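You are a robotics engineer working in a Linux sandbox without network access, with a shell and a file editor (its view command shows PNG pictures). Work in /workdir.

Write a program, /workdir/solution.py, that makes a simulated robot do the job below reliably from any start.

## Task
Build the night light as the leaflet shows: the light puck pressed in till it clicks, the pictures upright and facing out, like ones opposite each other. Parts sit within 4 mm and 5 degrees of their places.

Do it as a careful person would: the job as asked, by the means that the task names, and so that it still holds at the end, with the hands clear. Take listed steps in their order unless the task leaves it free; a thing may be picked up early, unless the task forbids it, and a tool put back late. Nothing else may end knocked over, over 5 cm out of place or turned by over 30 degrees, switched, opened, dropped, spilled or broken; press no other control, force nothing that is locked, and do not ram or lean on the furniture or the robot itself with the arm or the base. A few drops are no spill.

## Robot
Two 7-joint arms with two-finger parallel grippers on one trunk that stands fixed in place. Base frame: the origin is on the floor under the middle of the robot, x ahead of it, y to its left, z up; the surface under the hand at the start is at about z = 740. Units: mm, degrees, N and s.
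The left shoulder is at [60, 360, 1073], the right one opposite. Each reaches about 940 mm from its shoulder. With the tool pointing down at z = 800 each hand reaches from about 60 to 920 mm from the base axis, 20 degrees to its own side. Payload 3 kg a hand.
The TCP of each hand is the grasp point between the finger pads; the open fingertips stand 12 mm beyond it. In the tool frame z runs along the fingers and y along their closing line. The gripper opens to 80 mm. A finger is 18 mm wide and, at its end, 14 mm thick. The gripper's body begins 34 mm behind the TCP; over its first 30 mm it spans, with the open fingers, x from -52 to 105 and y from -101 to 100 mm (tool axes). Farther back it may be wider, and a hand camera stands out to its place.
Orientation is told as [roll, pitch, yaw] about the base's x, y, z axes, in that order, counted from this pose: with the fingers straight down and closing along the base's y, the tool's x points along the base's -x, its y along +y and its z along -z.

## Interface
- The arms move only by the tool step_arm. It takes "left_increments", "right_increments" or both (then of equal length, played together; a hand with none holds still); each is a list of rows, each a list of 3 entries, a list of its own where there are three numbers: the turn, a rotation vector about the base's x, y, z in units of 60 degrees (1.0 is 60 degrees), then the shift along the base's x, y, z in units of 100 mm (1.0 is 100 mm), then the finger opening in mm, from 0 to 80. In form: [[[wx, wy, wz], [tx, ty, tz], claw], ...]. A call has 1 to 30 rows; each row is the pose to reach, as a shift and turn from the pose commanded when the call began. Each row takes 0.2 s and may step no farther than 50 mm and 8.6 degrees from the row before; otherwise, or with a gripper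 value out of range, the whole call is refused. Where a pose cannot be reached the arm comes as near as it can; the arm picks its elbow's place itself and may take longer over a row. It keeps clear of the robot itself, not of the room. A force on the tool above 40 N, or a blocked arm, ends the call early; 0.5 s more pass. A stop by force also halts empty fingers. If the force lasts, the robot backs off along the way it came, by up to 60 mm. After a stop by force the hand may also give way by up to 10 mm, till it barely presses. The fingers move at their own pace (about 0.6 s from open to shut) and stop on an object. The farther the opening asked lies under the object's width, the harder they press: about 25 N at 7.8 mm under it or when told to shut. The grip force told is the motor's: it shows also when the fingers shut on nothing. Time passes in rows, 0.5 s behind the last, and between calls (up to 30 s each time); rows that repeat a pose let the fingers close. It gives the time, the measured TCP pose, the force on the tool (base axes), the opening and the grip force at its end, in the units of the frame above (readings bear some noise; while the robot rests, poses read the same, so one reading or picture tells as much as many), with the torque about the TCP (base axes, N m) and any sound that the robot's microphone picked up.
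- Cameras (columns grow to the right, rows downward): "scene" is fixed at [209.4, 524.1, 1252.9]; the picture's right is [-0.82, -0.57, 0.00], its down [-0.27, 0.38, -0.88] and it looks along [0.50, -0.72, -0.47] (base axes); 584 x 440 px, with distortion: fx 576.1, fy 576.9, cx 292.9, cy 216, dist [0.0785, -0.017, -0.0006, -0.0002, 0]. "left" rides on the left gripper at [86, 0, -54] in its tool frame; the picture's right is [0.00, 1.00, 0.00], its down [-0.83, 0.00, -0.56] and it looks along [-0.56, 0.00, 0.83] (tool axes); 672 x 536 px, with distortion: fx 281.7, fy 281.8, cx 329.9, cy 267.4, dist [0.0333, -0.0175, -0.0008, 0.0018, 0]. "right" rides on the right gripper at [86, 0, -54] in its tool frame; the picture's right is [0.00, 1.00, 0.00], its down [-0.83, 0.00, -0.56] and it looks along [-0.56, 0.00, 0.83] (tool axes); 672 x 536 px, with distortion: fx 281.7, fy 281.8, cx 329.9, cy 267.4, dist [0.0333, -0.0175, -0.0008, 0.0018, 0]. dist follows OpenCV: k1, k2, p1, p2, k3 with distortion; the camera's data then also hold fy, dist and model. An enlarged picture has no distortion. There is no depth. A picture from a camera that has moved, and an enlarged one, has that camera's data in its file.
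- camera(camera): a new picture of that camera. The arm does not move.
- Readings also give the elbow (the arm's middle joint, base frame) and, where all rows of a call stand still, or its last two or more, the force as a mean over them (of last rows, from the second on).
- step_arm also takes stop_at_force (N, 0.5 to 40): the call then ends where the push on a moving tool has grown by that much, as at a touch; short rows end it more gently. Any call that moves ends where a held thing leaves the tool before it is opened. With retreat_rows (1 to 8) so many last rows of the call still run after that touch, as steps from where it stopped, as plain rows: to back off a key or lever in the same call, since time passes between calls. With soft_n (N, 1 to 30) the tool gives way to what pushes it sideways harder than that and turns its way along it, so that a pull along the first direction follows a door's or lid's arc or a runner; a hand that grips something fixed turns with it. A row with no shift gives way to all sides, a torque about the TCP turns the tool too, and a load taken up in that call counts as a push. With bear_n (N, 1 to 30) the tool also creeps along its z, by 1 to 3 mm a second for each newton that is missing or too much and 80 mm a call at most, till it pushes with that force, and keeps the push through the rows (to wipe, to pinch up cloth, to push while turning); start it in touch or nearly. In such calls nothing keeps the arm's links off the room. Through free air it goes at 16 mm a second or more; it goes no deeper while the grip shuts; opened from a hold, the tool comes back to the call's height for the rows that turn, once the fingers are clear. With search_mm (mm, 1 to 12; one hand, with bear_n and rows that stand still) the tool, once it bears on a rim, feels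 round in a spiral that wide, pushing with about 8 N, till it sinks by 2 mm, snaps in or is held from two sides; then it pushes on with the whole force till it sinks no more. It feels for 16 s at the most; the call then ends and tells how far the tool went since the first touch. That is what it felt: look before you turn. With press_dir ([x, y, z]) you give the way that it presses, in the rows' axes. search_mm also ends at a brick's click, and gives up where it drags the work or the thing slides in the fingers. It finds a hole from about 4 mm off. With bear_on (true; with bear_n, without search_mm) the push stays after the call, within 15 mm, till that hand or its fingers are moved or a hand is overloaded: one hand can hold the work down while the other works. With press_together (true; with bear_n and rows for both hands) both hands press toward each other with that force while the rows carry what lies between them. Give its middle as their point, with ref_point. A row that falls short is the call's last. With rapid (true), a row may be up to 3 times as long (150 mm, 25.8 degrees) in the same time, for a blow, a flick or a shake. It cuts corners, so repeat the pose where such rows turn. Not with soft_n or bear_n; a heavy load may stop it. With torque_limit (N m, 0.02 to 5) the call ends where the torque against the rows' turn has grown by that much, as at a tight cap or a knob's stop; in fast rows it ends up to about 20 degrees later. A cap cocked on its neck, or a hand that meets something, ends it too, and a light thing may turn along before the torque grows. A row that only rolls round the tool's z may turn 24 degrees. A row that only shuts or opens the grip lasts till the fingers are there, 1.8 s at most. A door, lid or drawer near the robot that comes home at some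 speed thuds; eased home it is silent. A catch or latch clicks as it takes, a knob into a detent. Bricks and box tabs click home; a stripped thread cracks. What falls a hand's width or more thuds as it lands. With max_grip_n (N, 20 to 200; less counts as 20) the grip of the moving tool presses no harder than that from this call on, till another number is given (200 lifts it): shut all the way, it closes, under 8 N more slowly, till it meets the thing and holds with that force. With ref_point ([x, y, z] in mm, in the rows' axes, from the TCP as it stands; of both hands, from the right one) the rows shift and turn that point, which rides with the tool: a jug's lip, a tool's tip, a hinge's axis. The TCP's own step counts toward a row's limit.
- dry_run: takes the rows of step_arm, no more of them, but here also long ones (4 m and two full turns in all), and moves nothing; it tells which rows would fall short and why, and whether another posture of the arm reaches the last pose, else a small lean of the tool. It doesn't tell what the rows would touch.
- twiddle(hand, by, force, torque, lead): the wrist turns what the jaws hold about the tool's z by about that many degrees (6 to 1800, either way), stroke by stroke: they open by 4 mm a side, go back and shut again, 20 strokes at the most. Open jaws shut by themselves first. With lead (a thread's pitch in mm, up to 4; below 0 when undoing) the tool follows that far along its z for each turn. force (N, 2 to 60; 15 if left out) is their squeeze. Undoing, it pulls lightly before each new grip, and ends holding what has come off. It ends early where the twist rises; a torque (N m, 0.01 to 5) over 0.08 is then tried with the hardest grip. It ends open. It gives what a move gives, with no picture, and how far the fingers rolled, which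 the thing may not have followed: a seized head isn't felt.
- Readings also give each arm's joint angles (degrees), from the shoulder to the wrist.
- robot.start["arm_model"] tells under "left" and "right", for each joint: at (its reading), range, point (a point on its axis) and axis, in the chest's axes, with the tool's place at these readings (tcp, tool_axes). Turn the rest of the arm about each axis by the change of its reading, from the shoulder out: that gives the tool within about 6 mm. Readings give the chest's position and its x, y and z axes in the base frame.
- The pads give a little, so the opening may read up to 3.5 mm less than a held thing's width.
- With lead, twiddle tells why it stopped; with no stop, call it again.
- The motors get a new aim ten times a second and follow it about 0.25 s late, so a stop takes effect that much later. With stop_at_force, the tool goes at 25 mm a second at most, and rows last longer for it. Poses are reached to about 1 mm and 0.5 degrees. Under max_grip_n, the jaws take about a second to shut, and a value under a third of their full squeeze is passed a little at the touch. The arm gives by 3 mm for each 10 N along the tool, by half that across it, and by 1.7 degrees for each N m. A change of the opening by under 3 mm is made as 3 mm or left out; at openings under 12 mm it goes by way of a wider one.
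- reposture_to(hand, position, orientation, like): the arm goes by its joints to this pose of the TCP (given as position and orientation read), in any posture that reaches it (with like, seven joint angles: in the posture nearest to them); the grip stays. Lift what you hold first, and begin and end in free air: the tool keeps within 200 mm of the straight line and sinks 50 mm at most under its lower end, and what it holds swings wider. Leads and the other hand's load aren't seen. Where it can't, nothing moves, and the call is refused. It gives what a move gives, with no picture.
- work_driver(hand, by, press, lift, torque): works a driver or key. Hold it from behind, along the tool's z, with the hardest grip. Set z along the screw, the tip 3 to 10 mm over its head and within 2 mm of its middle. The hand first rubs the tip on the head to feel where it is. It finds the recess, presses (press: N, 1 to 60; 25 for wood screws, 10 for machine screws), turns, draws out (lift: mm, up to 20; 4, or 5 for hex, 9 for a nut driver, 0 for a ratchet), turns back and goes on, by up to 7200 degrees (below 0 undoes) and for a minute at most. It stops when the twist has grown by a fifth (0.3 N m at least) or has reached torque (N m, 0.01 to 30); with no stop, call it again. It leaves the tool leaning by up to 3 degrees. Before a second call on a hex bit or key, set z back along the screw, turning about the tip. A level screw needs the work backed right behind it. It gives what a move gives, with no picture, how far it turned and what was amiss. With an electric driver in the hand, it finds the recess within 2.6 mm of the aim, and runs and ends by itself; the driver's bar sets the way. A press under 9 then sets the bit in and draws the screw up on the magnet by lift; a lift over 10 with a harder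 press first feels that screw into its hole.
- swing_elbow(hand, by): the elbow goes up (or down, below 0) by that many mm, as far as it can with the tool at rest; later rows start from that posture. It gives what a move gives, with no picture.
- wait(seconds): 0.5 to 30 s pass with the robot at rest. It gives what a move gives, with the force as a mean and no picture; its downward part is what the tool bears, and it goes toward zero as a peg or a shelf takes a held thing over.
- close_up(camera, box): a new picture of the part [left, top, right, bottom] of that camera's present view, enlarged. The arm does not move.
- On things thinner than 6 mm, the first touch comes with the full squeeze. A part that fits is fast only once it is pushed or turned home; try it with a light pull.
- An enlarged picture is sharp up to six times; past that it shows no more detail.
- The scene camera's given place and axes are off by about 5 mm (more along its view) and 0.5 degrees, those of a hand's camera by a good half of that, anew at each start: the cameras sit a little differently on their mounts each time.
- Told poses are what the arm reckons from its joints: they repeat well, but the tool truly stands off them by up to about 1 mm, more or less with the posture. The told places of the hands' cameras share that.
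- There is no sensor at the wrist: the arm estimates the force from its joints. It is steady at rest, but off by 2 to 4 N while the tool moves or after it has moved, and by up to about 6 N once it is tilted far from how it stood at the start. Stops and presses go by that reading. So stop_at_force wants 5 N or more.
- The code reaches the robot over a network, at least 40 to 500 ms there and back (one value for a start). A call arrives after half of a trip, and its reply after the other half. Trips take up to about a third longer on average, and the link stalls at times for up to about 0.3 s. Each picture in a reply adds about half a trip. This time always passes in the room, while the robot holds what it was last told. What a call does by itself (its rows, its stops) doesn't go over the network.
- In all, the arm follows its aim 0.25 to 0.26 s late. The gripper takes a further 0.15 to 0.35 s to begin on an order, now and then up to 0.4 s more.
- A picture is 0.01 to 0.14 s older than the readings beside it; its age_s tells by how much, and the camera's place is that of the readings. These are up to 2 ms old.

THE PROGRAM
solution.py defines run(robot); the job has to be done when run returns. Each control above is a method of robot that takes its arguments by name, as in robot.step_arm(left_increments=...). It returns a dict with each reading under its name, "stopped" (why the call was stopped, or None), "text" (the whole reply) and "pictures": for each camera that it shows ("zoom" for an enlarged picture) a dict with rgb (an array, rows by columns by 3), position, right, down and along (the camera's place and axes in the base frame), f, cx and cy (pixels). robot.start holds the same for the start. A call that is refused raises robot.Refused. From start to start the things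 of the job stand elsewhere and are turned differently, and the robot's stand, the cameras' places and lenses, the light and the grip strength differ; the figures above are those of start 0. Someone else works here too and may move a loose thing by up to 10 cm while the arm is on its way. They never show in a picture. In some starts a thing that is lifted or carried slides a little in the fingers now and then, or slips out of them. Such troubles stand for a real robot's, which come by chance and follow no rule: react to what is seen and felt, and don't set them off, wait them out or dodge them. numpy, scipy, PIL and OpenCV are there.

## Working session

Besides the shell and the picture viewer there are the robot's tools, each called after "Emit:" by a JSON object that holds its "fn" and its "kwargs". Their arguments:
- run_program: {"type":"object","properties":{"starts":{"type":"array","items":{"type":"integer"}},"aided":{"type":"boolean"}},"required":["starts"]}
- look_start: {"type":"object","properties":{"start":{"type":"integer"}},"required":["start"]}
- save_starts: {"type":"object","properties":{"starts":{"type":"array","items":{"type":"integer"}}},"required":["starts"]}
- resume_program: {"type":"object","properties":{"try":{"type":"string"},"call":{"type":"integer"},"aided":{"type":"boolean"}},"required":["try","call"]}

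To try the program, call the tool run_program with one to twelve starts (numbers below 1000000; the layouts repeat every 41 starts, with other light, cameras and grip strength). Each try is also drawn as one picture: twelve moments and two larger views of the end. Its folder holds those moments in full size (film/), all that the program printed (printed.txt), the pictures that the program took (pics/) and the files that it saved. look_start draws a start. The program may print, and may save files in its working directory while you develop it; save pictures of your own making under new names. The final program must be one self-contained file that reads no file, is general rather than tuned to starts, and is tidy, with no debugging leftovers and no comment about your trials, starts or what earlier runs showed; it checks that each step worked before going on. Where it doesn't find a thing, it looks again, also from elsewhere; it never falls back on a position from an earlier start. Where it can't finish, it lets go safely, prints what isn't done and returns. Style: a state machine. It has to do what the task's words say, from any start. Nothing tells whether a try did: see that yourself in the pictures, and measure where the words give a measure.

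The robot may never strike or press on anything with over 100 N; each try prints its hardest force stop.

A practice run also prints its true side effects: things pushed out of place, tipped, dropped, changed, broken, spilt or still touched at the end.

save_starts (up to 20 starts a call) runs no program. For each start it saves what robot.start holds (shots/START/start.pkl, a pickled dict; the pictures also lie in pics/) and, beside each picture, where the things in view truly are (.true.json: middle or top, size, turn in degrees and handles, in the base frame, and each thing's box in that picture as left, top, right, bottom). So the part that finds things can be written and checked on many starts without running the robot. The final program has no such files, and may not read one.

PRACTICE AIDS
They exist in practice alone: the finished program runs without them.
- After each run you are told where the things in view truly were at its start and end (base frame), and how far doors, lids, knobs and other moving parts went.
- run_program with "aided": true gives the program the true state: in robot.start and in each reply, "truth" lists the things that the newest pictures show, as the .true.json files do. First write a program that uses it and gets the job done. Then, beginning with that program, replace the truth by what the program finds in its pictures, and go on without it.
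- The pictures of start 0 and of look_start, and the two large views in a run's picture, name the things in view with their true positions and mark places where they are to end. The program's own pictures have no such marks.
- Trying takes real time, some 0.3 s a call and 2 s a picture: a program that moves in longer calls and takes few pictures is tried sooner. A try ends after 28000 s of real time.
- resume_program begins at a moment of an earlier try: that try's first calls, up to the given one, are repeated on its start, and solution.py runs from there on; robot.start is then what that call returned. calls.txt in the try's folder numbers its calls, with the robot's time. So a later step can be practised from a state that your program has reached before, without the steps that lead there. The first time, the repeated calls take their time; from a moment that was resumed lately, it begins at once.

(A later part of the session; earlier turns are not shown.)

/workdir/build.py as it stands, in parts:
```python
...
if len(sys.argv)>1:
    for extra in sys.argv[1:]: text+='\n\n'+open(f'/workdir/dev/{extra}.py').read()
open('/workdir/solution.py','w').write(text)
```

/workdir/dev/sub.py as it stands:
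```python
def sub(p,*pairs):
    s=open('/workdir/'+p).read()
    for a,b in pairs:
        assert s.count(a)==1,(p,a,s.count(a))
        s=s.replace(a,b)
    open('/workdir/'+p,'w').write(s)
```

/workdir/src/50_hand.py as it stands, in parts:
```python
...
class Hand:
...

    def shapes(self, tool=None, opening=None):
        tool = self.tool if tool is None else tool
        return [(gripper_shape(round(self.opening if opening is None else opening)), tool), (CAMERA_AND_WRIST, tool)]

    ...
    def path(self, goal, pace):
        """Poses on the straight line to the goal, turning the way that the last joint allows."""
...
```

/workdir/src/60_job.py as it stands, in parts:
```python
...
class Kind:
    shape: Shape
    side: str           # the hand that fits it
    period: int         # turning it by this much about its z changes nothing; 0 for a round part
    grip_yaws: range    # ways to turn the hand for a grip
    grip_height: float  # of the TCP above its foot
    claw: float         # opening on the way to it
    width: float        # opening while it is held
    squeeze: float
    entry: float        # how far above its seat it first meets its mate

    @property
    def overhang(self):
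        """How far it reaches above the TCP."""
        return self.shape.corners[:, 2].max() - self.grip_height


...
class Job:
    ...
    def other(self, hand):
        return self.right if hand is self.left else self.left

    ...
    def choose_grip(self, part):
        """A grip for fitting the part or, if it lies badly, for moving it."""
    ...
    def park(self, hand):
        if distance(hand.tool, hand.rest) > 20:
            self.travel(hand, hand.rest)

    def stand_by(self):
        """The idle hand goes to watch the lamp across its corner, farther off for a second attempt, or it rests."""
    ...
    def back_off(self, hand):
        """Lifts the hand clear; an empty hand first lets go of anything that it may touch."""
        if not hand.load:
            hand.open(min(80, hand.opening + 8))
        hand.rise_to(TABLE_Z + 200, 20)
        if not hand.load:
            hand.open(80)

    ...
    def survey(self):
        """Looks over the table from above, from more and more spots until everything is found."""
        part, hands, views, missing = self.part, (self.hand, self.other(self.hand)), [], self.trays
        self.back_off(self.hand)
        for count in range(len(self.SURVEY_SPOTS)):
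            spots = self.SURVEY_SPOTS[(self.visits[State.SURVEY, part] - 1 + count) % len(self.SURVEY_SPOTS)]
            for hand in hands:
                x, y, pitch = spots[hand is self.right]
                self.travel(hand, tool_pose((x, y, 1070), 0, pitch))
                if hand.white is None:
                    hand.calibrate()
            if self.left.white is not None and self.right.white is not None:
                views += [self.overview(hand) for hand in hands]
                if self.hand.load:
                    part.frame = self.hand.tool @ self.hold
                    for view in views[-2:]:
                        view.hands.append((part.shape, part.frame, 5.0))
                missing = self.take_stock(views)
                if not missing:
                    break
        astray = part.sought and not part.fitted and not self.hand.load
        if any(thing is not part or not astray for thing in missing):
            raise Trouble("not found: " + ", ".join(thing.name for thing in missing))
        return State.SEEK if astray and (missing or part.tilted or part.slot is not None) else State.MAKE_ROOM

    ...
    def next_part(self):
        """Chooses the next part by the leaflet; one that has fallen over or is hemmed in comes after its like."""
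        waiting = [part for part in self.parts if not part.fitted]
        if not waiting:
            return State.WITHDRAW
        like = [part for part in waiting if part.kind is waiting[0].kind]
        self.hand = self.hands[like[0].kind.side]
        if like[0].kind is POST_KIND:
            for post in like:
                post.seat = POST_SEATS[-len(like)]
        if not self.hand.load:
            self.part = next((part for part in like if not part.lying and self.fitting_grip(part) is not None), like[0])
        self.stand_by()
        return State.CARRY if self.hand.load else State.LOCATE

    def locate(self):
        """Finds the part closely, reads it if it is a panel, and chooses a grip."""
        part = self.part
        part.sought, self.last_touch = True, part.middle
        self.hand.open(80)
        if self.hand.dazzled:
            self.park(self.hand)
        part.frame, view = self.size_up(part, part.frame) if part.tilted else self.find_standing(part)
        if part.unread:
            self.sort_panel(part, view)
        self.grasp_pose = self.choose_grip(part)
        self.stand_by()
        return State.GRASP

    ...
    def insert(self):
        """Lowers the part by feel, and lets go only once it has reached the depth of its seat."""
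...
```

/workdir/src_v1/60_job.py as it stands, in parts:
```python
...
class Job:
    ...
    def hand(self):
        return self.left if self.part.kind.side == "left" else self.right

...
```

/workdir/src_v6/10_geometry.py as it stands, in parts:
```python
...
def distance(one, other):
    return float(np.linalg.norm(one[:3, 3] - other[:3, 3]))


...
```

Emit:
{"fn": "run_program", "kwargs": {"starts": [4101,4110,4115], "aided": true}}

```text
start 4101: the program ran to its end; ended at 518 s after 372 calls; force stops 0; side effects: none; picture: runs/047_start4101/film.png
truly, at the start (base frame, mm): lamp base middle [741.0, -25.0, 750.0], turned -140.0 degrees; yellow diffuser middle [678.0, 180.0, 772.0], turned 11.0 degrees; lamp post middle [780.0, 293.0, 794.0], turned -93.0 degrees; lamp post middle [778.0, 249.0, 794.0], turned -93.0 degrees; lamp post middle [776.0, 206.0, 794.0], turned -93.0 degrees; lamp post middle [774.0, 162.0, 794.0], turned -93.0 degrees; whale panel middle [826.0, -207.0, 785.0], turned -97.0 degrees; jellyfish panel middle [780.0, -201.0, 785.0], turned -97.0 degrees; jellyfish panel middle [689.0, -190.0, 785.0], turned -97.0 degrees; whale panel middle [735.0, -196.0, 785.0], turned -97.0 degrees; lamp roof middle [743.0, -316.0, 768.0], turned -97.0 degrees; light puck middle [684.0, 272.0, 761.0], turned -93.0 degrees; green lamp tray middle [749.0, -264.0, 751.0], turned -97.0 degrees; beige lamp tray middle [722.0, 230.0, 749.0], turned -93.0 degrees
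truly, at the end (base frame, mm): lamp base middle [689.0, -9.0, 750.0], turned -145.0 degrees; yellow diffuser middle [690.0, -8.0, 800.0], turned 1.0 degrees; lamp post middle [628.0, 3.0, 796.0], turned -145.0 degrees; lamp post middle [679.0, -70.0, 796.0], turned -55.0 degrees; lamp post middle [701.0, 53.0, 796.0], turned -55.0 degrees; lamp post middle [751.0, -20.0, 796.0], turned -55.0 degrees; whale panel middle [664.0, 27.0, 801.0], turned -145.0 degrees; jellyfish panel middle [653.0, -34.0, 801.0], turned -55.0 degrees; jellyfish panel middle [726.0, 17.0, 801.0], turned 125.0 degrees; whale panel middle [715.0, -45.0, 801.0], turned 35.0 degrees; lamp roof middle [689.0, -9.0, 863.0], turned -145.0 degrees; light puck middle [689.0, -9.0, 771.0], turned -103.0 degrees
The night light is built.

start 4110: the program ran to its end; ended at 612 s after 397 calls; force stops 0; side effects: none; picture: runs/047_start4110/film.png
truly, at the start (base frame, mm): lamp base middle [841.0, -80.0, 750.0], turned -70.0 degrees; yellow diffuser middle [675.0, 64.0, 772.0], turned 161.0 degrees; lamp post middle [766.0, 198.0, 794.0], turned -94.0 degrees; lamp post middle [763.0, 154.0, 794.0], turned -94.0 degrees; lamp post middle [760.0, 111.0, 794.0], turned -94.0 degrees; lamp post middle [757.0, 67.0, 794.0], turned -94.0 degrees; whale panel middle [803.0, -255.0, 785.0], turned -86.0 degrees; jellyfish panel middle [757.0, -258.0, 785.0], turned -86.0 degrees; jellyfish panel middle [665.0, -264.0, 785.0], turned -86.0 degrees; whale panel middle [711.0, -261.0, 785.0], turned -86.0 degrees; lamp roof middle [742.0, -377.0, 768.0], turned -86.0 degrees; light puck middle [670.0, 179.0, 761.0], turned -94.0 degrees; green lamp tray middle [739.0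, -325.0, 751.0], turned -86.0 degrees
truly, at the end (base frame, mm): lamp base middle [649.0, -59.0, 750.0], turned -71.0 degrees; yellow diffuser middle [650.0, -59.0, 800.0], turned 150.0 degrees; lamp post middle [593.0, -32.0, 796.0], turned -71.0 degrees; lamp post middle [622.0, -116.0, 796.0], turned 19.0 degrees; lamp post middle [676.0, -3.0, 796.0], turned 19.0 degrees; lamp post middle [705.0, -87.0, 796.0], turned 19.0 degrees; whale panel middle [635.0, -18.0, 801.0], turned -161.0 degrees; jellyfish panel middle [608.0, -74.0, 801.0], turned -71.0 degrees; jellyfish panel middle [691.0, -45.0, 801.0], turned 109.0 degrees; whale panel middle [664.0, -101.0, 801.0], turned 19.0 degrees; lamp roof middle [648.0, -59.0, 863.0], turned -161.0 degrees; light puck middle [649.0, -59.0, 771.0], turned -105.0 degrees
truly, parts that move: brown mailer tuck flap turns from 90 (shut) to 0 (open) degrees: 0 at the start, 0 to 0 on the way, 0 at the end
ALIGN: the diffuser was not made out in the fingers
The night light is built.

start 4115: the program ran to its end; ended at 129 s after 88 calls; force stops 0; side effects: none; picture: runs/047_start4115/film.png
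truly, at the start (base frame, mm): lamp base middle [726.0, -32.0, 750.0], turned 142.0 degrees; yellow diffuser middle [612.0, 159.0, 772.0], turned -143.0 degrees; lamp post middle [686.0, 246.0, 794.0], turned -90.0 degrees; lamp post middle [686.0, 202.0, 794.0], turned -90.0 degrees; lamp post middle [686.0, 158.0, 794.0], turned -90.0 degrees; lamp post middle [686.0, 114.0, 794.0], turned -90.0 degrees; whale panel middle [702.0, -231.0, 785.0], turned -107.0 degrees; jellyfish panel middle [658.0, -217.0, 785.0], turned -107.0 degrees; jellyfish panel middle [570.0, -190.0, 785.0], turned -107.0 degrees; whale panel middle [614.0, -204.0, 785.0], turned -107.0 degrees; lamp roof middle [602.0, -323.0, 768.0], turned -107.0 degrees; light puck middle [591.0, 220.0, 761.0], turned -90.0 degrees; beige lamp tray middle [631.0, 180.0, 749.0], turned -90.0 degrees; green lamp tray middle [617.0, -274.0, 751.0], turned -107.0 degrees
truly, at the end (base frame, mm): lamp base middle [675.0, -28.0, 750.0], turned 125.0 degrees; yellow diffuser middle [610.0, 243.0, 772.0], turned -145.0 degrees; lamp post middle [686.0, 246.0, 794.0], turned -90.0 degrees; lamp post middle [686.0, 202.0, 794.0], turned -90.0 degrees; lamp post middle [686.0, 158.0, 794.0], turned -90.0 degrees; lamp post middle [686.0, 114.0, 794.0], turned -90.0 degrees; whale panel middle [702.0, -231.0, 785.0], turned -107.0 degrees; jellyfish panel middle [658.0, -217.0, 785.0], turned -107.0 degrees; jellyfish panel middle [570.0, -190.0, 785.0], turned -107.0 degrees; whale panel middle [614.0, -204.0, 785.0], turned -107.0 degrees; lamp roof middle [602.0, -323.0, 768.0], turned -107.0 degrees; light puck middle [675.0, -28.0, 771.0], turned -102.0 degrees; green lamp tray middle [617.0, -274.0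, 751.0], turned -107.0 degrees; beige lamp tray middle [631.0, 180.0, 749.0], turned -90.0 degrees
LOCATE: the diffuser is not where it was
SURVEY: the left hand was stopped on its way
SURVEY: the left hand was stopped on its way
SURVEY: the left hand was stopped on its way
SURVEY: the left hand was stopped on its way
SURVEY: the left hand was stopped on its way
SURVEY: the left hand was stopped on its way
SURVEY: the left hand was stopped on its way
SURVEY: the left hand was stopped on its way
Not fitted: diffuser, post, post, post, post, panel, panel, panel, panel, roof
```

```bash
cd /workdir && awk '/^LOCATE/{f=1} f' runs/047_start4115/trace.txt | head -6 | cut -c1-200; grep -B4 '^LOCATE' runs/047_start4115/trace.txt | cut -c1-200; cat > /tmp/p.py <<'EOF'
import sys; sys.path.insert(0,'/workdir/dev')
from sub import sub
sub('src/60_job.py',
('''        part, hands, views, missing = self.part, (self.hand, self.other(self.hand)), [], self.trays
        self.back_off(self.hand)
''','''        part, views, missing = self.part, [], self.trays
        hands = sorted((self.hand, self.other(self.hand)), key=lambda hand: hand.resting)
        self.back_off(self.hand)
'''),
('''        if distance(hand.tool, hand.rest) > 20:
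''','''        if not hand.resting:
'''))
sub('src/50_hand.py',
('''    def shapes(self, tool=None''','''    @property
    def resting(self):
        return distance(self.tool, self.rest) < 20

    def shapes(self, tool=None'''))
EOF
python3 /tmp/p.py; python3 build.py trace dazzle_left; awk 'length>120' src/*.py
```

```text
LOCATE: the diffuser is not where it was
== survey diffuser [69] cpu 10
    [70] l [ 545.   258.7 1065.4] [ 0.2  7.8 -0.2] F [-0.4 -0.3  0.1] o 80.0 0.0    q [  8  -4   3 123   2  69  10]
    [71] l [ 544.9  258.8 1065.4] [ 0.2  7.8 -0.2] F [-0.3 -0.2  0.1] o 80.0 0.1    q [  8  -4   3 123   2  69  10]
SURVEY: the left hand was stopped on its way
== survey diffuser [71] cpu 10
    [66] r [612.2 157.2 888.8] [ -0.2   0.1 -15.3] F [ 1.  -0.5 -0.4] o 80.0 0.0    q [38 50  7 70 -6 61 61]
    [67] r [612.8 157.8 852.4] [  0.    0.1 -14.7] F [ 1.9  0.8 -0.8] o 80.0 0.0    q [39 53  7 70 -6 58 61]
    fit[68] DIFFUSER at [624.27 148.28 744.06] yaw 0.0 lean [-0.  0.] moved [12.   -8.99  0.01] [0. 0. 0.] support 0.24
    fit[69] DIFFUSER at [638.14 154.35 744.06] yaw 0.0 lean [-0. -0.] moved [25.86 -2.92  0.01] [-0.  0.  0.] support 0.30
LOCATE: the diffuser is not where it was
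```

Emit:
{"fn": "run_program", "kwargs": {"starts": [4115,4119], "aided": true}}

```text
start 4115: the program ran to its end; ended at 1178 s after 646 calls; force stops 0; side effects: none; picture: runs/048_start4115/film.png
truly, at the start (base frame, mm): lamp base middle [726.0, -32.0, 750.0], turned 142.0 degrees; yellow diffuser middle [612.0, 159.0, 772.0], turned -143.0 degrees; lamp post middle [686.0, 246.0, 794.0], turned -90.0 degrees; lamp post middle [686.0, 202.0, 794.0], turned -90.0 degrees; lamp post middle [686.0, 158.0, 794.0], turned -90.0 degrees; lamp post middle [686.0, 114.0, 794.0], turned -90.0 degrees; whale panel middle [702.0, -231.0, 785.0], turned -107.0 degrees; jellyfish panel middle [658.0, -217.0, 785.0], turned -107.0 degrees; jellyfish panel middle [570.0, -190.0, 785.0], turned -107.0 degrees; whale panel middle [614.0, -204.0, 785.0], turned -107.0 degrees; lamp roof middle [602.0, -323.0, 768.0], turned -107.0 degrees; light puck middle [591.0, 220.0, 761.0], turned -90.0 degrees; beige lamp tray middle [631.0, 180.0, 749.0], turned -90.0 degrees; green lamp tray middle [617.0, -274.0, 751.0], turned -107.0 degrees
truly, at the end (base frame, mm): lamp base middle [675.0, -27.0, 750.0], turned 125.0 degrees; yellow diffuser middle [675.0, -28.0, 800.0], turned -160.0 degrees; lamp post middle [614.0, -17.0, 796.0], turned -145.0 degrees; lamp post middle [736.0, -38.0, 796.0], turned -55.0 degrees; lamp post middle [605.0, 175.0, 752.0], turned -3.0 degrees; lamp post middle [664.0, -88.0, 796.0], turned -55.0 degrees; whale panel middle [702.0, -231.0, 785.0], turned -107.0 degrees; jellyfish panel middle [658.0, -217.0, 785.0], turned -107.0 degrees; jellyfish panel middle [570.0, -190.0, 785.0], turned -107.0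 degrees; whale panel middle [614.0, -204.0, 785.0], turned -107.0 degrees; lamp roof middle [602.0, -323.0, 768.0], turned -107.0 degrees; light puck middle [675.0, -27.0, 771.0], turned -101.0 degrees; green lamp tray middle [617.0, -274.0, 751.0], turned -107.0 degrees; beige lamp tray middle [631.0, 179.0, 749.0], turned -90.0 degrees
  !![151] l [686.  157.4 961.2] [  0.1   0.1 -90.3] F [ 0.5 -0.1 -1. ] o 0.0 26.7  stopped in row 3 (left hand): the held thing left the tool; the commanded pose is now the measured one  q [ 25  25  -8 100   4  54 -75]
CARRY: the left hand lost its part
Not fitted: post, panel, panel, panel, panel, roof

start 4119: the program ran to its end; ended at 2125 s after 1082 calls; force stops 0; side effects: none; picture: runs/048_start4119/film.png
truly, at the start (base frame, mm): lamp base middle [706.0, -153.0, 750.0], turned -85.0 degrees; yellow diffuser middle [596.0, 26.0, 772.0], turned -83.0 degrees; lamp post middle [676.0, 143.0, 794.0], turned -83.0 degrees; lamp post middle [682.0, 100.0, 794.0], turned -83.0 degrees; lamp post middle [688.0, 56.0, 794.0], turned -83.0 degrees; lamp post middle [693.0, 12.0, 794.0], turned -83.0 degrees; whale panel middle [704.0, -342.0, 785.0], turned -96.0 degrees; jellyfish panel middle [658.0, -338.0, 785.0], turned -96.0 degrees; jellyfish panel middle [567.0, -328.0, 785.0], turned -96.0 degrees; whale panel middle [612.0, -333.0, 785.0], turned -96.0 degrees; lamp roof middle [623.0, -453.0, 768.0], turned -96.0 degrees; light puck middle [585.0, 106.0, 761.0], turned -83.0 degrees; green lamp tray middle [628.0, -401.0, 751.0], turned -96.0 degrees
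truly, at the end (base frame, mm): lamp base middle [619.0, -107.0, 750.0], turned -85.0 degrees; yellow diffuser middle [618.0, -108.0, 800.0], turned -109.0 degrees; lamp post middle [571.0, -68.0, 796.0], turned -85.0 degrees; lamp post middle [579.0, -155.0, 796.0], turned 5.0 degrees; lamp post middle [659.0, -60.0, 796.0], turned 5.0 degrees; lamp post middle [629.0, -208.0, 748.0], turned 128.0 degrees; whale panel middle [615.0, -63.0, 801.0], turned -175.0 degrees; jellyfish panel middle [575.0, -112.0, 801.0], turned -85.0 degrees; jellyfish panel middle [661.0, -104.0, 801.0], turned 93.0 degrees; whale panel middle [622.0, -152.0, 801.0], turned 6.0 degrees; lamp roof middle [622.0, -452.0, 768.0], turned -95.0 degrees; light puck middle [619.0, -107.0, 771.0], turned -92.0 degrees; green lamp tray middle [627.0, -400.0, 751.0], turned -95.0 degrees
  !![279] r [ 650.  -108.2  900.7] [ -0.2   0.1 -85.6] F [-0.7 -1.1 -0.8] o 0.0 22.4 {'stop_at_force': 10} stopped in row 1 (right hand): the held thing left the tool; the commanded pose is now the measured one  q [ 16  28   8 106  -5  46 112]
INSERT: the right hand lost its part
ALIGN: the posts are not where they were
ALIGN: the posts are not where they were
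ALIGN: the posts are not where they were
ALIGN: the posts are not where they were
CHECK: the panel does not sit in its seat
CHECK: the panel does not sit in its seat
CHECK: the panel does not sit in its seat
SEEK: the panel was not made out
Not fitted: panel, roof
```

```bash
cd /workdir && python3 dev/judge.py runs/048_start4* | cut -c1-260 | grep -v 'leaflet\|spool\|coil\|hub\|parts tray'; awk '/\[27[0-9]\]/{f=1} f' runs/048_start4119/trace.txt | grep -v shows | head -60 | cut -c1-175
```

```text
## 048_start4115 BAD [('lamp post', [161.6, 14.5], 744.0, -38, 90), ('whale panel', [94.9, 138.6], 744.0, 38, 0), ('whale panel', 'faces in'), ('jellyfish panel', [122.9, 101.9], 744.0, 38, 0), ('jellyfish panel', 'faces in'), ('jellyfish panel', [73.3, 135.5]
      [20] lamp base [674, -26, 750] yaw 125 tilt 0
      [151] lamp post [649, 215, 752] yaw 30 tilt 90
      [268] lamp post [648, 215, 776] yaw -130 tilt 90
      [271] lamp post [649, 215, 892] yaw -129 tilt 90
      [272] lamp post [604, 179, 891] yaw -2 tilt 90
      [273] lamp post [603, 178, 777] yaw 162 tilt 90
      [274] lamp post [604, 179, 752] yaw 78 tilt 90
## 048_start4119 BAD [('lamp post', [57.5, -42.8], 740.0, 33, 90), ('lamp roof', [343.9, -27.1], 744.0, -10, 0)] (13 seen) ['62:snap'] calls 1082 t 2124.6 {'align': 21, 'carry': 24, 'give_up': 1, 'grasp': 21, 'insert': 17, 'locate': 21, 'make_room': 17, 'next_
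      [21] lamp base [605, -112, 750] yaw -85 tilt 0
      [113] lamp post [679, 99, 794] yaw -84 tilt 0
      [113] beige lamp tray [627, 72, 749] yaw -84 tilt 0
      [114] lamp post [684, 56, 794] yaw -84 tilt 0
      [125] lamp base [607, -113, 750] yaw -85 tilt 0
      [326] lamp base [621, -112, 750] yaw -84 tilt 0
      [326] lamp post [653, -63, 803] yaw 7 tilt 9
    [270] r [ 650.2 -108.5  902.2] [  0.1  -0.1 -85.1] F [ 0.2  0.4 -0.9] o 2.2 28.2 {'stop_at_force': 8}   q [ 15  28   9 106  -6  46 112]
    [271] r [ 650.2 -108.5  846.9] [  0.2  -0.1 -85.6] F [ 0.  -0.2 -0.1] o 2.2 28.4 {'stop_at_force': 10} stopped in row 17 (right hand): the force on the tool changed by as 
    [272] r [ 649.2 -108.   914.4] [ -0.3   0.2 -85.6] F [-0.7  0.4 -1. ] o 2.2 27.4    q [ 15  27   8 106  -5  48 112]
   short 92.5
== align panel [272] cpu 17
    fit[273] GATE at [ 649.51 -108.39  758.93] yaw -175.8 lean [0. 0.] moved [-0.48 -1.29 -0.38] [ 0.   0.  -0.7] support 0.87
    [274] r [ 650.3 -108.8  912. ] [ -0.3   0.1 -85.6] F [-0.4 -0.3 -0.6] o 2.2 27.8    q [ 15  27   8 106  -5  48 112]
    [275] r [ 649.3 -108.1  912. ] [  0.2  -0.1 -85.6] F [-0.2 -0.3 -1.2] o 2.2 28.2    q [ 16  27   8 106  -5  47 112]
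    fit[276] GATE at [ 649.88 -108.38  758.78] yaw -175.5 lean [0. 0.] moved [-0.1  -1.29 -0.53] [-0.   0.  -0.4] support 0.89
    [277] r [ 650.3 -108.6  911.9] [  0.2  -0.1 -85.6] F [-0.9 -1.5 -1.4] o 2.2 28.1    q [ 16  27   8 106  -5  47 112]
== insert panel [277] cpu 17
    [278] r [ 649.6 -108.1  901.6] [ -0.2   0.1 -85.6] F [-1.5 -0.7 -0.5] o 2.0 28.2 {'stop_at_force': 8}   q [ 16  28   8 106  -5  46 112]
  !![279] r [ 650.  -108.2  900.7] [ -0.2   0.1 -85.6] F [-0.7 -1.1 -0.8] o 0.0 22.4 {'stop_at_force': 10} stopped in row 1 (right hand): the held thing left the tool; the com
INSERT: the right hand lost its part
== survey panel [279] cpu 17
    [280] r [ 650.  -108.2  900.7] [ -0.2   0.1 -85.6] F [-0.7 -1.  -0.8] o 8.1 0.1    q [ 16  28   8 106  -5  46 112]
    [281] r [ 649.6 -108.2  939.9] [ -0.2   0.2 -85.6] F [-0.9 -0.6 -1.1] o 8.1 0.1    q [ 15  24   8 105  -4  51 111]
    [282] r [ 649.8 -108.1  940.1] [ -0.2   0.1 -85.6] F [-0.2 -0.1 -0.9] o 80.0 0.0    q [ 15  24   8 105  -4  51 111]
    [283] r [ 649.5 -108.3  963.6] [ -0.2   0.1 -85.6] F [-0.8 -1.1 -0.5] o 80.0 0.0    q [ 15  22   8 104  -4  54 111]
    [284] r [ 660.2 -229.3 1070.9] [ 0.1 15.1  0.1] F [-0.2  0.9 -1.7] o 80.0 0.1    q [-2 22 16 87 -2 86 14]
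    [285] l [ 659.8  129.8 1070.3] [ 0.4 15.3  0.1] F [-0.2  0.  -0.3] o 80.0 0.1    q [ 52  34 -46  78  26  93   7]
    [287] l [ 419.3  399.9 1059.8] [-0.3 -0.6  0.1] F [-0.2 -1.  -0.5] o 80.0 0.0    q [ 44 -47 -45 150 -34  70  22]
    [288] r [ 604.6  -27.9 1057.2] [ 0.   0.  70.1] F [-0.2 -1.3 -1. ] o 80.0 0.0    q [  5  18  30  99 -10  65 -32]
    [290] r [ 659.9 -229.5 1070. ] [-0.1 15.1  0. ] F [-1.2  1.4 -0.9] o 80.0 0.0    q [-1 22 15 88 -2 86 14]
    fit[290] BASE at [ 605.34 -111.24  741.47] yaw 5.0 lean [ 0. -0.] moved [-0.81 -0.35  2.16] [-0.   -0.    0.08] support 0.74
    fit[290] BASE at [ 605.8  -111.22  741.67] yaw 4.9 lean [-0.  0.] moved [3.3  1.28 1.67] [-0.    0.   -0.12] support 0.70
    fit[290] PANEL at [ 648.97 -101.29  759.34] yaw -174.7 lean [ 0. -0.] moved [-1.02  5.8   0.03] [ 0.   -0.    0.31] support 0.97
    fit[290] PANEL at [ 567.74 -321.24  744.  ] yaw -5.5 lean [-0.  0.] moved [4.46 3.41 0.  ] [-0.   0.   0.5] support 0.67
    fit[290] ROOF at [ 621.15 -449.94  744.03] yaw -5.7 lean [-0.  0.] moved [ 1.15 -4.94  0.03] [-0.    0.   -0.66] support 0.95
== seek panel [290] cpu 22
    [291] r [622.3 -36.4 955.7] [  0.   -0.1 -70.2] F [-0.2 -0.6 -0.9] o 80.0 0.1    q [ 19  25  12 103  -6  53 104]
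    [293] r [ 578.3 -136.5  954.9] [ 0.2 -0.2 20. ] F [-0.8  0.5 -1.1] o 80.0 0.0    q [  2  12  22 123  -6  46   7]
    [295] r [ 674.4 -100.4  967.7] [ 0.  30.5 20. ] F [-1.7  1.  -2.1] o 80.0 0.1    q [ 14  54  18  49 -11 108   8]
    [297] r [ 678.4 -181.   956.5] [ -0.2  -0.1 110.2] F [-1.4  0.6 -1.1] o 80.0 0.0    q [-16  28  36 104 -20  55 -82]
    fit[298] PANEL at [ 646.21 -100.05  758.91] yaw -175.0 lean [-0.04  2.  ] moved [-2.76  1.25 -0.43] [-0.05  2.   -0.26] support 0.93
    fit[298] PANEL at [ 663.01 -108.51  759.88] yaw 5.1 lean [ 0.76 -9.03] moved [11.32 -2.21 -1.02] [-0.15 -6.7  -0.8 ] support 0.80
    fit[298] PANEL at [ 662.92 -105.6   759.42] yaw 5.0 lean [ 0.81 -9.14] moved [11.25  0.37 -1.56] [-0.22 -6.78 -0.78] support 0.99
    fit[298] PANEL at [818.84 -93.37 816.34] yaw -5.3 lean [-139.85    2.78] moved [ 0.75 -2.45 -2.28] [2.96 0.38 3.39] support 0.40
    [299] r [643.  -75.8 935.5] [ -0.2  -0.1 -34.4] F [-0.2 -0.3  0.3] o 80.0 0.0    q [ 15  26  12 103  -7  51  65]
    [300] r [634.4 -49.9 929.8] [  0.2   0.  -69.9] F [-0.5 -1.2 -1.3] o 80.0 0.0    q [ 20  27   9 103  -5  50 102]
    [302] r [ 599.4 -127.9  930.7] [ 0.1 -0.3 20.6] F [ 0.9 -0.3 -1.3] o 80.0 0.1    q [  2  18  21 118  -9  45   9]
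    [304] r [683.3 -98.9 939.1] [-0.4 30.  19.7] F [-1.6 -0.6 -0.4] o 80.0 0.1    q [ 15  58  17  46 -11 107   7]
    [306] r [ 678.9 -161.8  930.8] [  0.2   0.3 110. ] F [-0.3  0.2  0.1] o 80.0 0.0    q [-14  32  35 102 -22  53 -78]
    fit[307] PANEL at [ 663.09 -110.25  760.32] yaw 5.0 lean [ 0.84 -9.01] moved [ 0.17 -4.65  0.9 ] [ 0.03  0.13 -0.06] support 0.73
    fit[307] PANEL at [ 664.88 -101.85  750.73] yaw 93.9 lean [  1.5  -10.08] moved [ 1.96  3.75 -8.69] [ 0.88 -0.92 -1.14] support 0.14
    fit[307] PANEL at [ 663.09 -110.25  760.32] yaw -175.0 lean [ 0.84 -9.01] moved [ 0.17 -4.65  0.9 ] [ 0.03  0.13 -0.06] support 0.73
    fit[307] PANEL at [ 664.88 -101.85  750.73] yaw -86.1 lean [  1.5  -10.08] moved [ 1.96  3.75 -8.69] [ 0.88 -0.92 -1.14] support 0.14
    fit[307] PANEL at [ 650.1  -111.46  842.29] yaw 5.0 lean [-178.71  -15.56] moved [ 0.36 -4.69  0.93] [ 0.03  0.13 -0.06] support 0.73
    fit[307] PANEL at [ 650.35 -104.    832.42] yaw -86.1 lean [-11.47 169.45] moved [ 0.61  2.77 -8.94] [ 0.88 -0.92 -1.14] support 0.14
    fit[307] PANEL at [ 650.1  -111.46  842.29] yaw -175.0 lean [-178.71  -15.56] moved [ 0.36 -4.69  0.93] [ 0.03  0.13 -0.06] support 0.73
    fit[307] PANEL at [ 650.35 -104.    832.42] yaw 93.9 lean [-11.47 169.45] moved [ 0.61  2.77 -8.94] [ 0.88 -0.92 -1.14] support 0.14
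== make_room panel [307] cpu 38
== next_part panel [307] cpu 38
== locate panel [307] cpu 38
    [308] r [643.4 -76.6 930.7] [  0.2   0.  -34.1] F [ 0.5 -1.4 -0.7] o 80.0 0.0    q [ 15  26  12 104  -7  50  64]
    [309] r [634.8 -55.  929.2] [  0.1  -0.1 -70.1] F [-0.7 -1.  -1.7] o 80.0 0.1    q [ 21  27   8 103  -5  50 101]
    [311] r [ 682.9 -102.7  938.9] [-0.2 30.  20. ] F [-0.7  0.8 -1. ] o 80.0 0.0    q [ 13  58  19  48 -13 106   8]
    [313] r [ 601.3 -132.9  930.4] [-0.1 -0.1 20.1] F [-0.6 -1.  -1. ] o 80.0 0.1    q [ -2  18  26 118 -11  45  10]
    [315] r [ 678.3 -166.7  930.1] [  0.1   0.2 109.9] F [-0.8 -0.2  0.4] o 80.0 0.0    q [-14  31  35 103 -22  53 -79]
    fit[316] PANEL at [ 663.19 -110.95  760.08] yaw -175.1 lean [ 0.87 -9.  ] moved [ 0.1  -0.7  -0.25] [ 0.05  0.01 -0.07] support 0.71
```

```bash
cd /workdir && awk '/lost its part/{f=1} f' runs/048_start4115/trace.txt | grep '^==' | tr '\n' ' ' | sed 's/cpu [0-9]* //g; s/== //g' | cut -c1-1800
```

```text
survey post [151] seek post [160] make_room post [176] next_part post [176] locate post [177] grasp post [180] carry post [189] align post [192] insert post [202] check post [206] next_part post [211] locate post [211] grasp post [215] carry post [224] align post [227] insert post [239] check post [243] next_part post [248] locate post [249] grasp post [259] carry post [268] put_back post [268] survey post [275] seek post [285] make_room post [301] next_part post [301] locate post [302] grasp post [314] carry post [324] put_back post [324] survey post [335] seek post [345] make_room post [361] next_part post [361] locate post [362] grasp post [374] carry post [384] put_back post [384] survey post [391] seek post [401] make_room post [417] next_part post [417] locate post [418] grasp post [430] carry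 post [445] put_back post [445] survey post [452] seek post [462] make_room post [478] next_part post [478] locate post [479] grasp post [491] carry post [501] put_back post [501] survey post [508] seek post [518] make_room post [534] next_part post [534] locate post [535] grasp post [547] carry post [556] put_back post [556] survey post [563] seek post [573] make_room post [589] next_part post [589] locate post [590] grasp post [602] carry post [611] put_back post [611] survey post [618] seek post [628] make_room post [644] next_part post [644] give_up post [645] withdraw post [645] 
```

```bash
cd /workdir && awk '/== locate post \[249\]/{f=1} /== survey post \[391\]/{f=0} f' runs/048_start4115/trace.txt | grep -v shows | grep -v '^    \[[0-9]*\] r' | awk '/== (survey|seek)/{s=1} /== (locate|grasp|carry|put)/{s=0} !s' | cut -c1-200 | head -90
```

```text
== locate post [249] cpu 38
    [250] l [ 419.2  399.6 1060.6] [-0.1  0.3 -0.5] F [ 1.  -1.2 -1. ] o 80.0 0.1    q [ 33 -40 -36 151 -25  66  14]
    fit[258] POST at [657.59 179.65 752.42] yaw 14.9 lean [-87.07 -23.03] moved [-0.65 -0.51  0.97] [-0.01  0.06 -0.12] support 0.85
    fit[258] POST at [657.2  179.81 746.89] yaw 15.0 lean [-90.23  24.36] moved [-1.04 -0.35 -4.56] [ 2.03 -7.3  -0.1 ] support 0.55
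    fit[258] POST at [655.48 179.17 750.26] yaw 15.5 lean [-90.7   16.16] moved [-2.76 -0.99 -1.19] [-1.11  5.5   0.07] support 0.76
    fit[258] POST at [659.32 179.91 749.89] yaw 14.3 lean [-91.23  -2.66] moved [ 1.08 -0.25 -1.56] [-1.27  2.55 -0.51] support 0.72
    fit[258] POST at [635.87 260.98 752.34] yaw 14.9 lean [86.77 23.26] moved [-3.66 11.29  0.97] [-0.11  0.04 -0.2 ] support 0.81
    fit[258] POST at [640.65 262.35 744.39] yaw 14.7 lean [ 89.96 -28.32] moved [ 1.12 12.67 -6.98] [-0.38  2.5   0.09] support 0.77
    fit[258] POST at [633.65 261.03 750.26] yaw 15.0 lean [90.7  -7.57] moved [-5.88 11.35 -1.12] [-1.76  5.28 -0.4 ] support 0.77
    fit[258] POST at [635.39 261.64 746.8 ] yaw 15.0 lean [90.75  0.02] moved [-4.14 11.96 -4.57] [ 1.94 -7.34 -0.13] support 0.56
== grasp post [259] cpu 43
    [260] l [ 420.   399.3 1060.6] [ 0.1  0.4 -0.1] F [ 0.3 -0.6  0.1] o 29.6 0.2    q [ 33 -40 -36 151 -25  66  14]
    [261] l [640.5 242.9 873.7] [ -0.3  -0.1 -75.1] F [0.3 0.3 0.3] o 29.6 0.0    q [ 48  30 -38 117  27  42 -82]
    [262] l [641.4 242.7 837.8] [ -0.3  -0.2 -75.1] F [ 0.1  0.2 -0.8] o 29.6 0.0    q [ 47  34 -36 116  31  40 -84]
    [263] l [640.3 241.5 823.7] [ -0.3  -0.1 -75.2] F [-0.1  0.2  0.1] o 29.6 0.1    q [ 46  35 -34 116  32  38 -85]
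    [264] l [641.1 242.5 803. ] [ -0.3  -0.1 -75.1] F [ 0.   1.  -0.1] o 29.6 0.0    q [ 44  38 -32 115  34  36 -86]
    [265] l [641.5 242.4 763.7] [ -0.3  -0.1 -75.1] F [-0.4  0.   0.3] o 29.6 0.1 {'stop_at_force': 8}   q [ 41  42 -28 114  36  33 -88]
    [266] l [640.7 242.9 763.2] [ -0.3  -0.2 -75.1] F [0.2 0.8 0.2] o 29.6 0.1    q [ 42  43 -30 114  38  34 -89]
    [267] l [640.6 242.5 763.3] [ -0.3  -0.2 -74.6] F [0.2 0.8 0. ] o 15.0 37.9 {'max_grip_n': 40}   q [ 42  43 -30 114  38  34 -88]
    [268] l [640.4 242.2 787.2] [  0.1   0.2 -75.1] F [ 1.4  0.5 -0.1] o 15.0 37.8    q [ 44  40 -32 115  36  35 -87]
== carry post [268] cpu 43
== put_back post [268] cpu 43
    dry every row is in reach
    dry every row is in reach
    [271] l [641.  242.  903.4] [  0.1   0.2 -75.1] F [ 0.5  0.4 -0.2] o 15.0 37.9    q [ 51  27 -41 117  24  45 -80]
    [272] l [576.3 187.1 902.1] [ -0.4   0.3 -15.4] F [ 1.2  0.3 -0.8] o 15.0 38.3    q [ 73  24 -54 127  29  43 -17]
    [273] l [575.3 185.7 787.5] [ -0.3  -0.6 -14.8] F [ 1.1 -0.5 -1. ] o 15.0 38.5    q [ 61  37 -39 125  46  32 -27]
    [274] l [576.5 186.  763.1] [ -0.5  -0.1 -14.8] F [-0.2 -0.7 -0.3] o 15.0 38.1 {'stop_at_force': 8} stopped in row 18 (left hand): the force on the tool changed by as much as was asked; the comman
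    [275] l [576.  186.4 762.9] [ -0.4   0.3 -15.2] F [-0.3 -0.9 -0.3] o 24.1 0.1    q [ 58  40 -36 123  47  32 -29]
== locate post [302] cpu 65
    fit[310] POST at [639.48 168.42 752.45] yaw 75.0 lean [-23.43 -86.89] moved [0.39 0.   0.41] [ 0.58 -0.11 -0.01] support 0.94
    fit[310] POST at [639.93 170.82 751.76] yaw 75.8 lean [-67.94 -64.29] moved [ 0.84  2.4  -0.29] [ 4.12 -0.73  0.12] support 0.69
    fit[310] POST at [638.56 165.19 750.38] yaw 74.7 lean [-61.11 -69.7 ] moved [-0.53 -3.23 -1.67] [-6.1   1.57 -0.16] support 0.58
    fit[310] POST at [639.47 169.14 751.68] yaw 78.0 lean [-38.82 -79.09] moved [ 0.38  0.73 -0.36] [-3.    3.38  1.78] support 0.64
    fit[310] POST at [567.91 187.65 752.39] yaw 74.9 lean [23.28 86.79] moved [-1.63  0.6   0.4 ] [ 0.55 -0.26 -0.09] support 0.80
    fit[310] POST at [569.46 190.34 747.53] yaw 75.0 lean [67.94 64.6 ] moved [-0.08  3.3  -4.47] [-3.76  1.01 -0.05] support 0.51
    fit[310] POST at [568.75 189.19 747.31] yaw 74.9 lean [58.18 71.38] moved [-0.79  2.14 -4.69] [ 3.75 -1.07 -0.16] support 0.56
    fit[310] POST at [557.92 192.89 751.56] yaw 75.0 lean [42.7  80.31] moved [-11.62   5.85  -0.44] [ 4.36 -0.8   0.14] support 0.61
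    dry left hand would fall short: row 3, 4, 5 (row 3: the arm would meet the other arm; short by 12.0 mm and 2.0 degrees; no clear posture reaches the last pose from here; it does with the tool turn
    dry left hand would fall short: row 6, 7, 8, 9 (row 6: the arm would meet the other arm; short by 17.0 mm and 6.0 degrees; no clear posture reaches the last pose from here)
    dry left hand would fall short: row 4, 5 (row 4: the arm would meet the other arm; short by 98.0 mm and 17.0 degrees; no clear posture reaches the last pose from here; it does with the tool turned
== grasp post [314] cpu 71
    [315] l [ 419.8  400.6 1060.6] [-0.1 -0.1  0.3] F [0.2 0.3 0.4] o 30.0 0.2    q [ 47 -49 -48 150 -36  72  24]
    [316] l [595.4 179.7 872.5] [ -0.3  -0.2 -14.9] F [ 1.2 -0.5 -0.9] o 30.0 0.0    q [ 146  -32 -127  122  -38   43   29]
    [317] l [595.4 181.1 834.4] [ -0.1   0.  -15.5] F [ 1.  -0.5 -0.4] o 30.0 0.1    q [ 148  -38 -130  121  -45   42   33]
    [318] l [594.9 180.  818.6] [  0.    0.1 -14.7] F [ 1.2 -1.  -0.8] o 30.0 0.1    q [ 147  -42 -129  120  -50   42   37]
    [319] l [595.4 179.7 799.9] [ -0.1   0.  -15.3] F [ 0.2 -1.8 -0.1] o 30.0 0.0    q [ 148  -45 -130  119  -54   42   38]
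    [320] l [594.5 180.6 799.4] [ -0.1   0.1 -14.7] F [ 0.2 -1.2 -0.4] o 30.0 0.0    q [ 147  -45 -130  120  -54   42   39]
    [321] l [595.1 180.7 758.4] [ -0.5  -0.1 -15.1] F [ 1.4  0.3 -0.2] o 30.0 0.1 {'stop_at_force': 8}   q [ 146  -54 -129  117  -64   43   43]
    [322] l [595.6 179.9 759.5] [  0.   -0.3 -15.1] F [ 1.6  0.2 -0.2] o 30.0 0.1    q [ 146  -54 -129  117  -64   44   44]
    [323] l [595.7 180.3 759.5] [  0.   -0.3 -15.1] F [ 1.6  0.3 -0.1] o 15.4 38.0 {'max_grip_n': 40}   q [ 146  -54 -129  117  -64   44   44]
    [324] l [594.4 180.  782.6] [ -0.3   0.3 -15. ] F [ 1.1 -0.3 -0.3] o 15.4 38.1    q [ 144  -52 -126  118  -62   46   42]
== carry post [324] cpu 71
== put_back post [324] cpu 71
    dry every row is in reach
    dry left hand would fall short: row 9, 10 (row 9: joint 6, 7 at its end (1 is at the shoulder); short by 1.0 mm and 29.0 degrees; another posture of the arm reaches the last pose)
    dry every row is in reach
    dry left hand would fall short: row 10 (row 10: joint 6, 7 at its end (1 is at the shoulder); short by 101.0 mm and 1.0 degrees; another posture of the arm reaches the last pose)
    dry every row is in reach
    dry every row is in reach
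    [331] l [594.4 180.6 898.9] [ -0.3   0.3 -15. ] F [ 0.3  0.  -0.3] o 15.4 38.0    q [ 134  -42 -111  121  -50   54   36]
    [332] l [595.  172.3 898.8] [ 0.1  0.1 15.1] F [ 1.1  0.2 -0.3] o 15.4 38.6    q [ 138  -37 -116  121  -44   51   64]
    [333] l [595.2 171.6 783. ] [-0.4 -0.2 14.9] F [-0.1  0.1 -0.2] o 15.4 37.9    q [ 148  -48 -130  118  -58   42   71]
    [334] l [594.9 172.2 759.6] [ 0.  -0.3 15. ] F [ 0.4 -0.6  5.5] o 15.4 37.9 {'stop_at_force': 8}   q [ 148  -54 -130  116  -64   44   74]
    [335] l [595.3 173.1 759.3] [ 0.  -0.2 15.1] F [ 0.4 -0.4 -0.4] o 24.3 0.1    q [ 148  -54 -130  116  -64   44   74]
== locate post [362] cpu 94
    fit[370] POST at [637.65 183.17 751.69] yaw 105.1 lean [ 23.69 -86.99] moved [-0.15  0.18  0.37] [ 0.28 -0.04  0.09] support 0.94
    fit[370] POST at [637.53 185.41 748.43] yaw 104.9 lean [-34.01 -88.74] moved [-0.27  2.42 -2.89] [-4.17 -1.1  -0.03] support 0.57
    fit[370] POST at [638.39 181.14 746.8 ] yaw 104.9 lean [-15.86 -90.97] moved [ 0.59 -1.85 -4.52] [-4.44 -1.14 -0.11] support 0.56
    fit[370] POST at [637.6  184.64 749.78] yaw 104.7 lean [  3.8  -90.97] moved [-0.2   1.65 -1.54] [-2.07 -0.98 -0.15] support 0.62
    fit[370] POST at [564.17 163.3  751.48] yaw 105.2 lean [-23.29  86.77] moved [-4.09 -1.03  0.23] [ 0.31 -0.03  0.14] support 0.82
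    fit[370] POST at [565.98 166.68 747.28] yaw 105.4 lean [27.44 89.79] moved [-2.28  2.35 -3.98] [-2.78 -0.8   0.18] support 0.60
    fit[370] POST at [566.61 162.27 746.4 ] yaw 105.3 lean [ 3.23 90.69] moved [-1.65 -2.06 -4.85] [-10.18  -3.05  -0.03] support 0.50
    fit[370] POST at [565.82 166.21 748.33] yaw 105.0 lean [-9.31 89.71] moved [-2.43  1.88 -2.93] [-4.13 -1.18 -0.03] support 0.52
    dry left hand would fall short: row 2, 3, 4, 5 (row 2: the arm would meet the other arm; short by 57.0 mm and 9.0 degrees; no clear posture reaches the last pose from here; it does with the tool t
    dry left hand would fall short: row 6, 7, 8, 9 (row 6: the arm would meet the other arm; short by 9.0 mm and 3.0 degrees; no clear posture reaches the last pose from here)
    dry left hand would fall short: row 2, 3, 4, 5 (row 2: the arm would meet the other arm; short by 42.0 mm and 8.0 degrees; no clear posture reaches the last pose from here; it does with the tool t
== grasp post [374] cpu 98
    [375] l [ 420.   399.8 1060.1] [ 0.2  0.3 -0.3] F [ 0.2  0.8 -0.8] o 29.6 0.0    q [ 60 -61 -56 148 -47  82  34]
    [376] l [593.5 171.  873.7] [ 0.5 -0.1 14.9] F [ 0.7 -1.3  0.7] o 29.6 0.0    q [ 137  -44 -114  120  -54   53   69]
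    [377] l [593.1 171.4 832.6] [ 0.2 -0.2 15.4] F [ 0.8 -0.4  0.4] o 29.6 0.1    q [ 140  -48 -120  119  -58   50   72]
    [378] l [593.5 171.9 819.3] [ 0.2 -0.2 15. ] F [ 1.4 -0.3  0.3] o 29.6 0.1    q [ 142  -49 -121  119  -60   49   72]
    [379] l [592.6 170.7 799.1] [ 0.2 -0.2 15. ] F [ 0.3  0.  -0.2] o 29.6 0.1    q [ 143  -51 -124  118  -62   48   73]
    [380] l [593.3 171.4 799.3] [ 0.2 -0.2 15.5] F [-0.3  0.1 -0.6] o 29.6 0.0    q [ 143  -51 -124  118  -62   48   74]
    [381] l [593.4 170.9 759.3] [ 0.2 -0.2 15. ] F [ 1.1  0.6 -0.6] o 29.6 0.0 {'stop_at_force': 8}   q [ 146  -55 -128  116  -66   45   75]
    [382] l [593.3 171.2 759.4] [ 0.2 -0.2 15. ] F [ 1.1  0.7 -0.6] o 29.6 0.0    q [ 146  -55 -128  116  -66   45   75]
    [383] l [593.3 171.1 759.4] [ 0.2 -0.2 15. ] F [ 1.1  0.7 -0.4] o 15.4 38.3 {'max_grip_n': 40}   q [ 146  -55 -128  116  -66   45   75]
    [384] l [593.7 172.2 782.5] [ 0.2 -0.2 15. ] F [ 1.3  0.3 -1.5] o 15.4 37.8    q [ 144  -53 -125  117  -64   47   74]
== carry post [384] cpu 98
== put_back post [384] cpu 98
```

```bash
cd /workdir && cat > /tmp/p.py <<'EOF'
import sys; sys.path.insert(0,'/workdir/dev')
from sub import sub
sub('src/60_job.py',
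('''        self.grasp_pose = self.choose_grip(part)
        self.stand_by()
''','''        self.stand_by()
        self.grasp_pose = self.choose_grip(part)
'''))
EOF
python3 /tmp/p.py; python3 build.py trace; awk 'length>120' src/*.py
```

```text
(no output)
```

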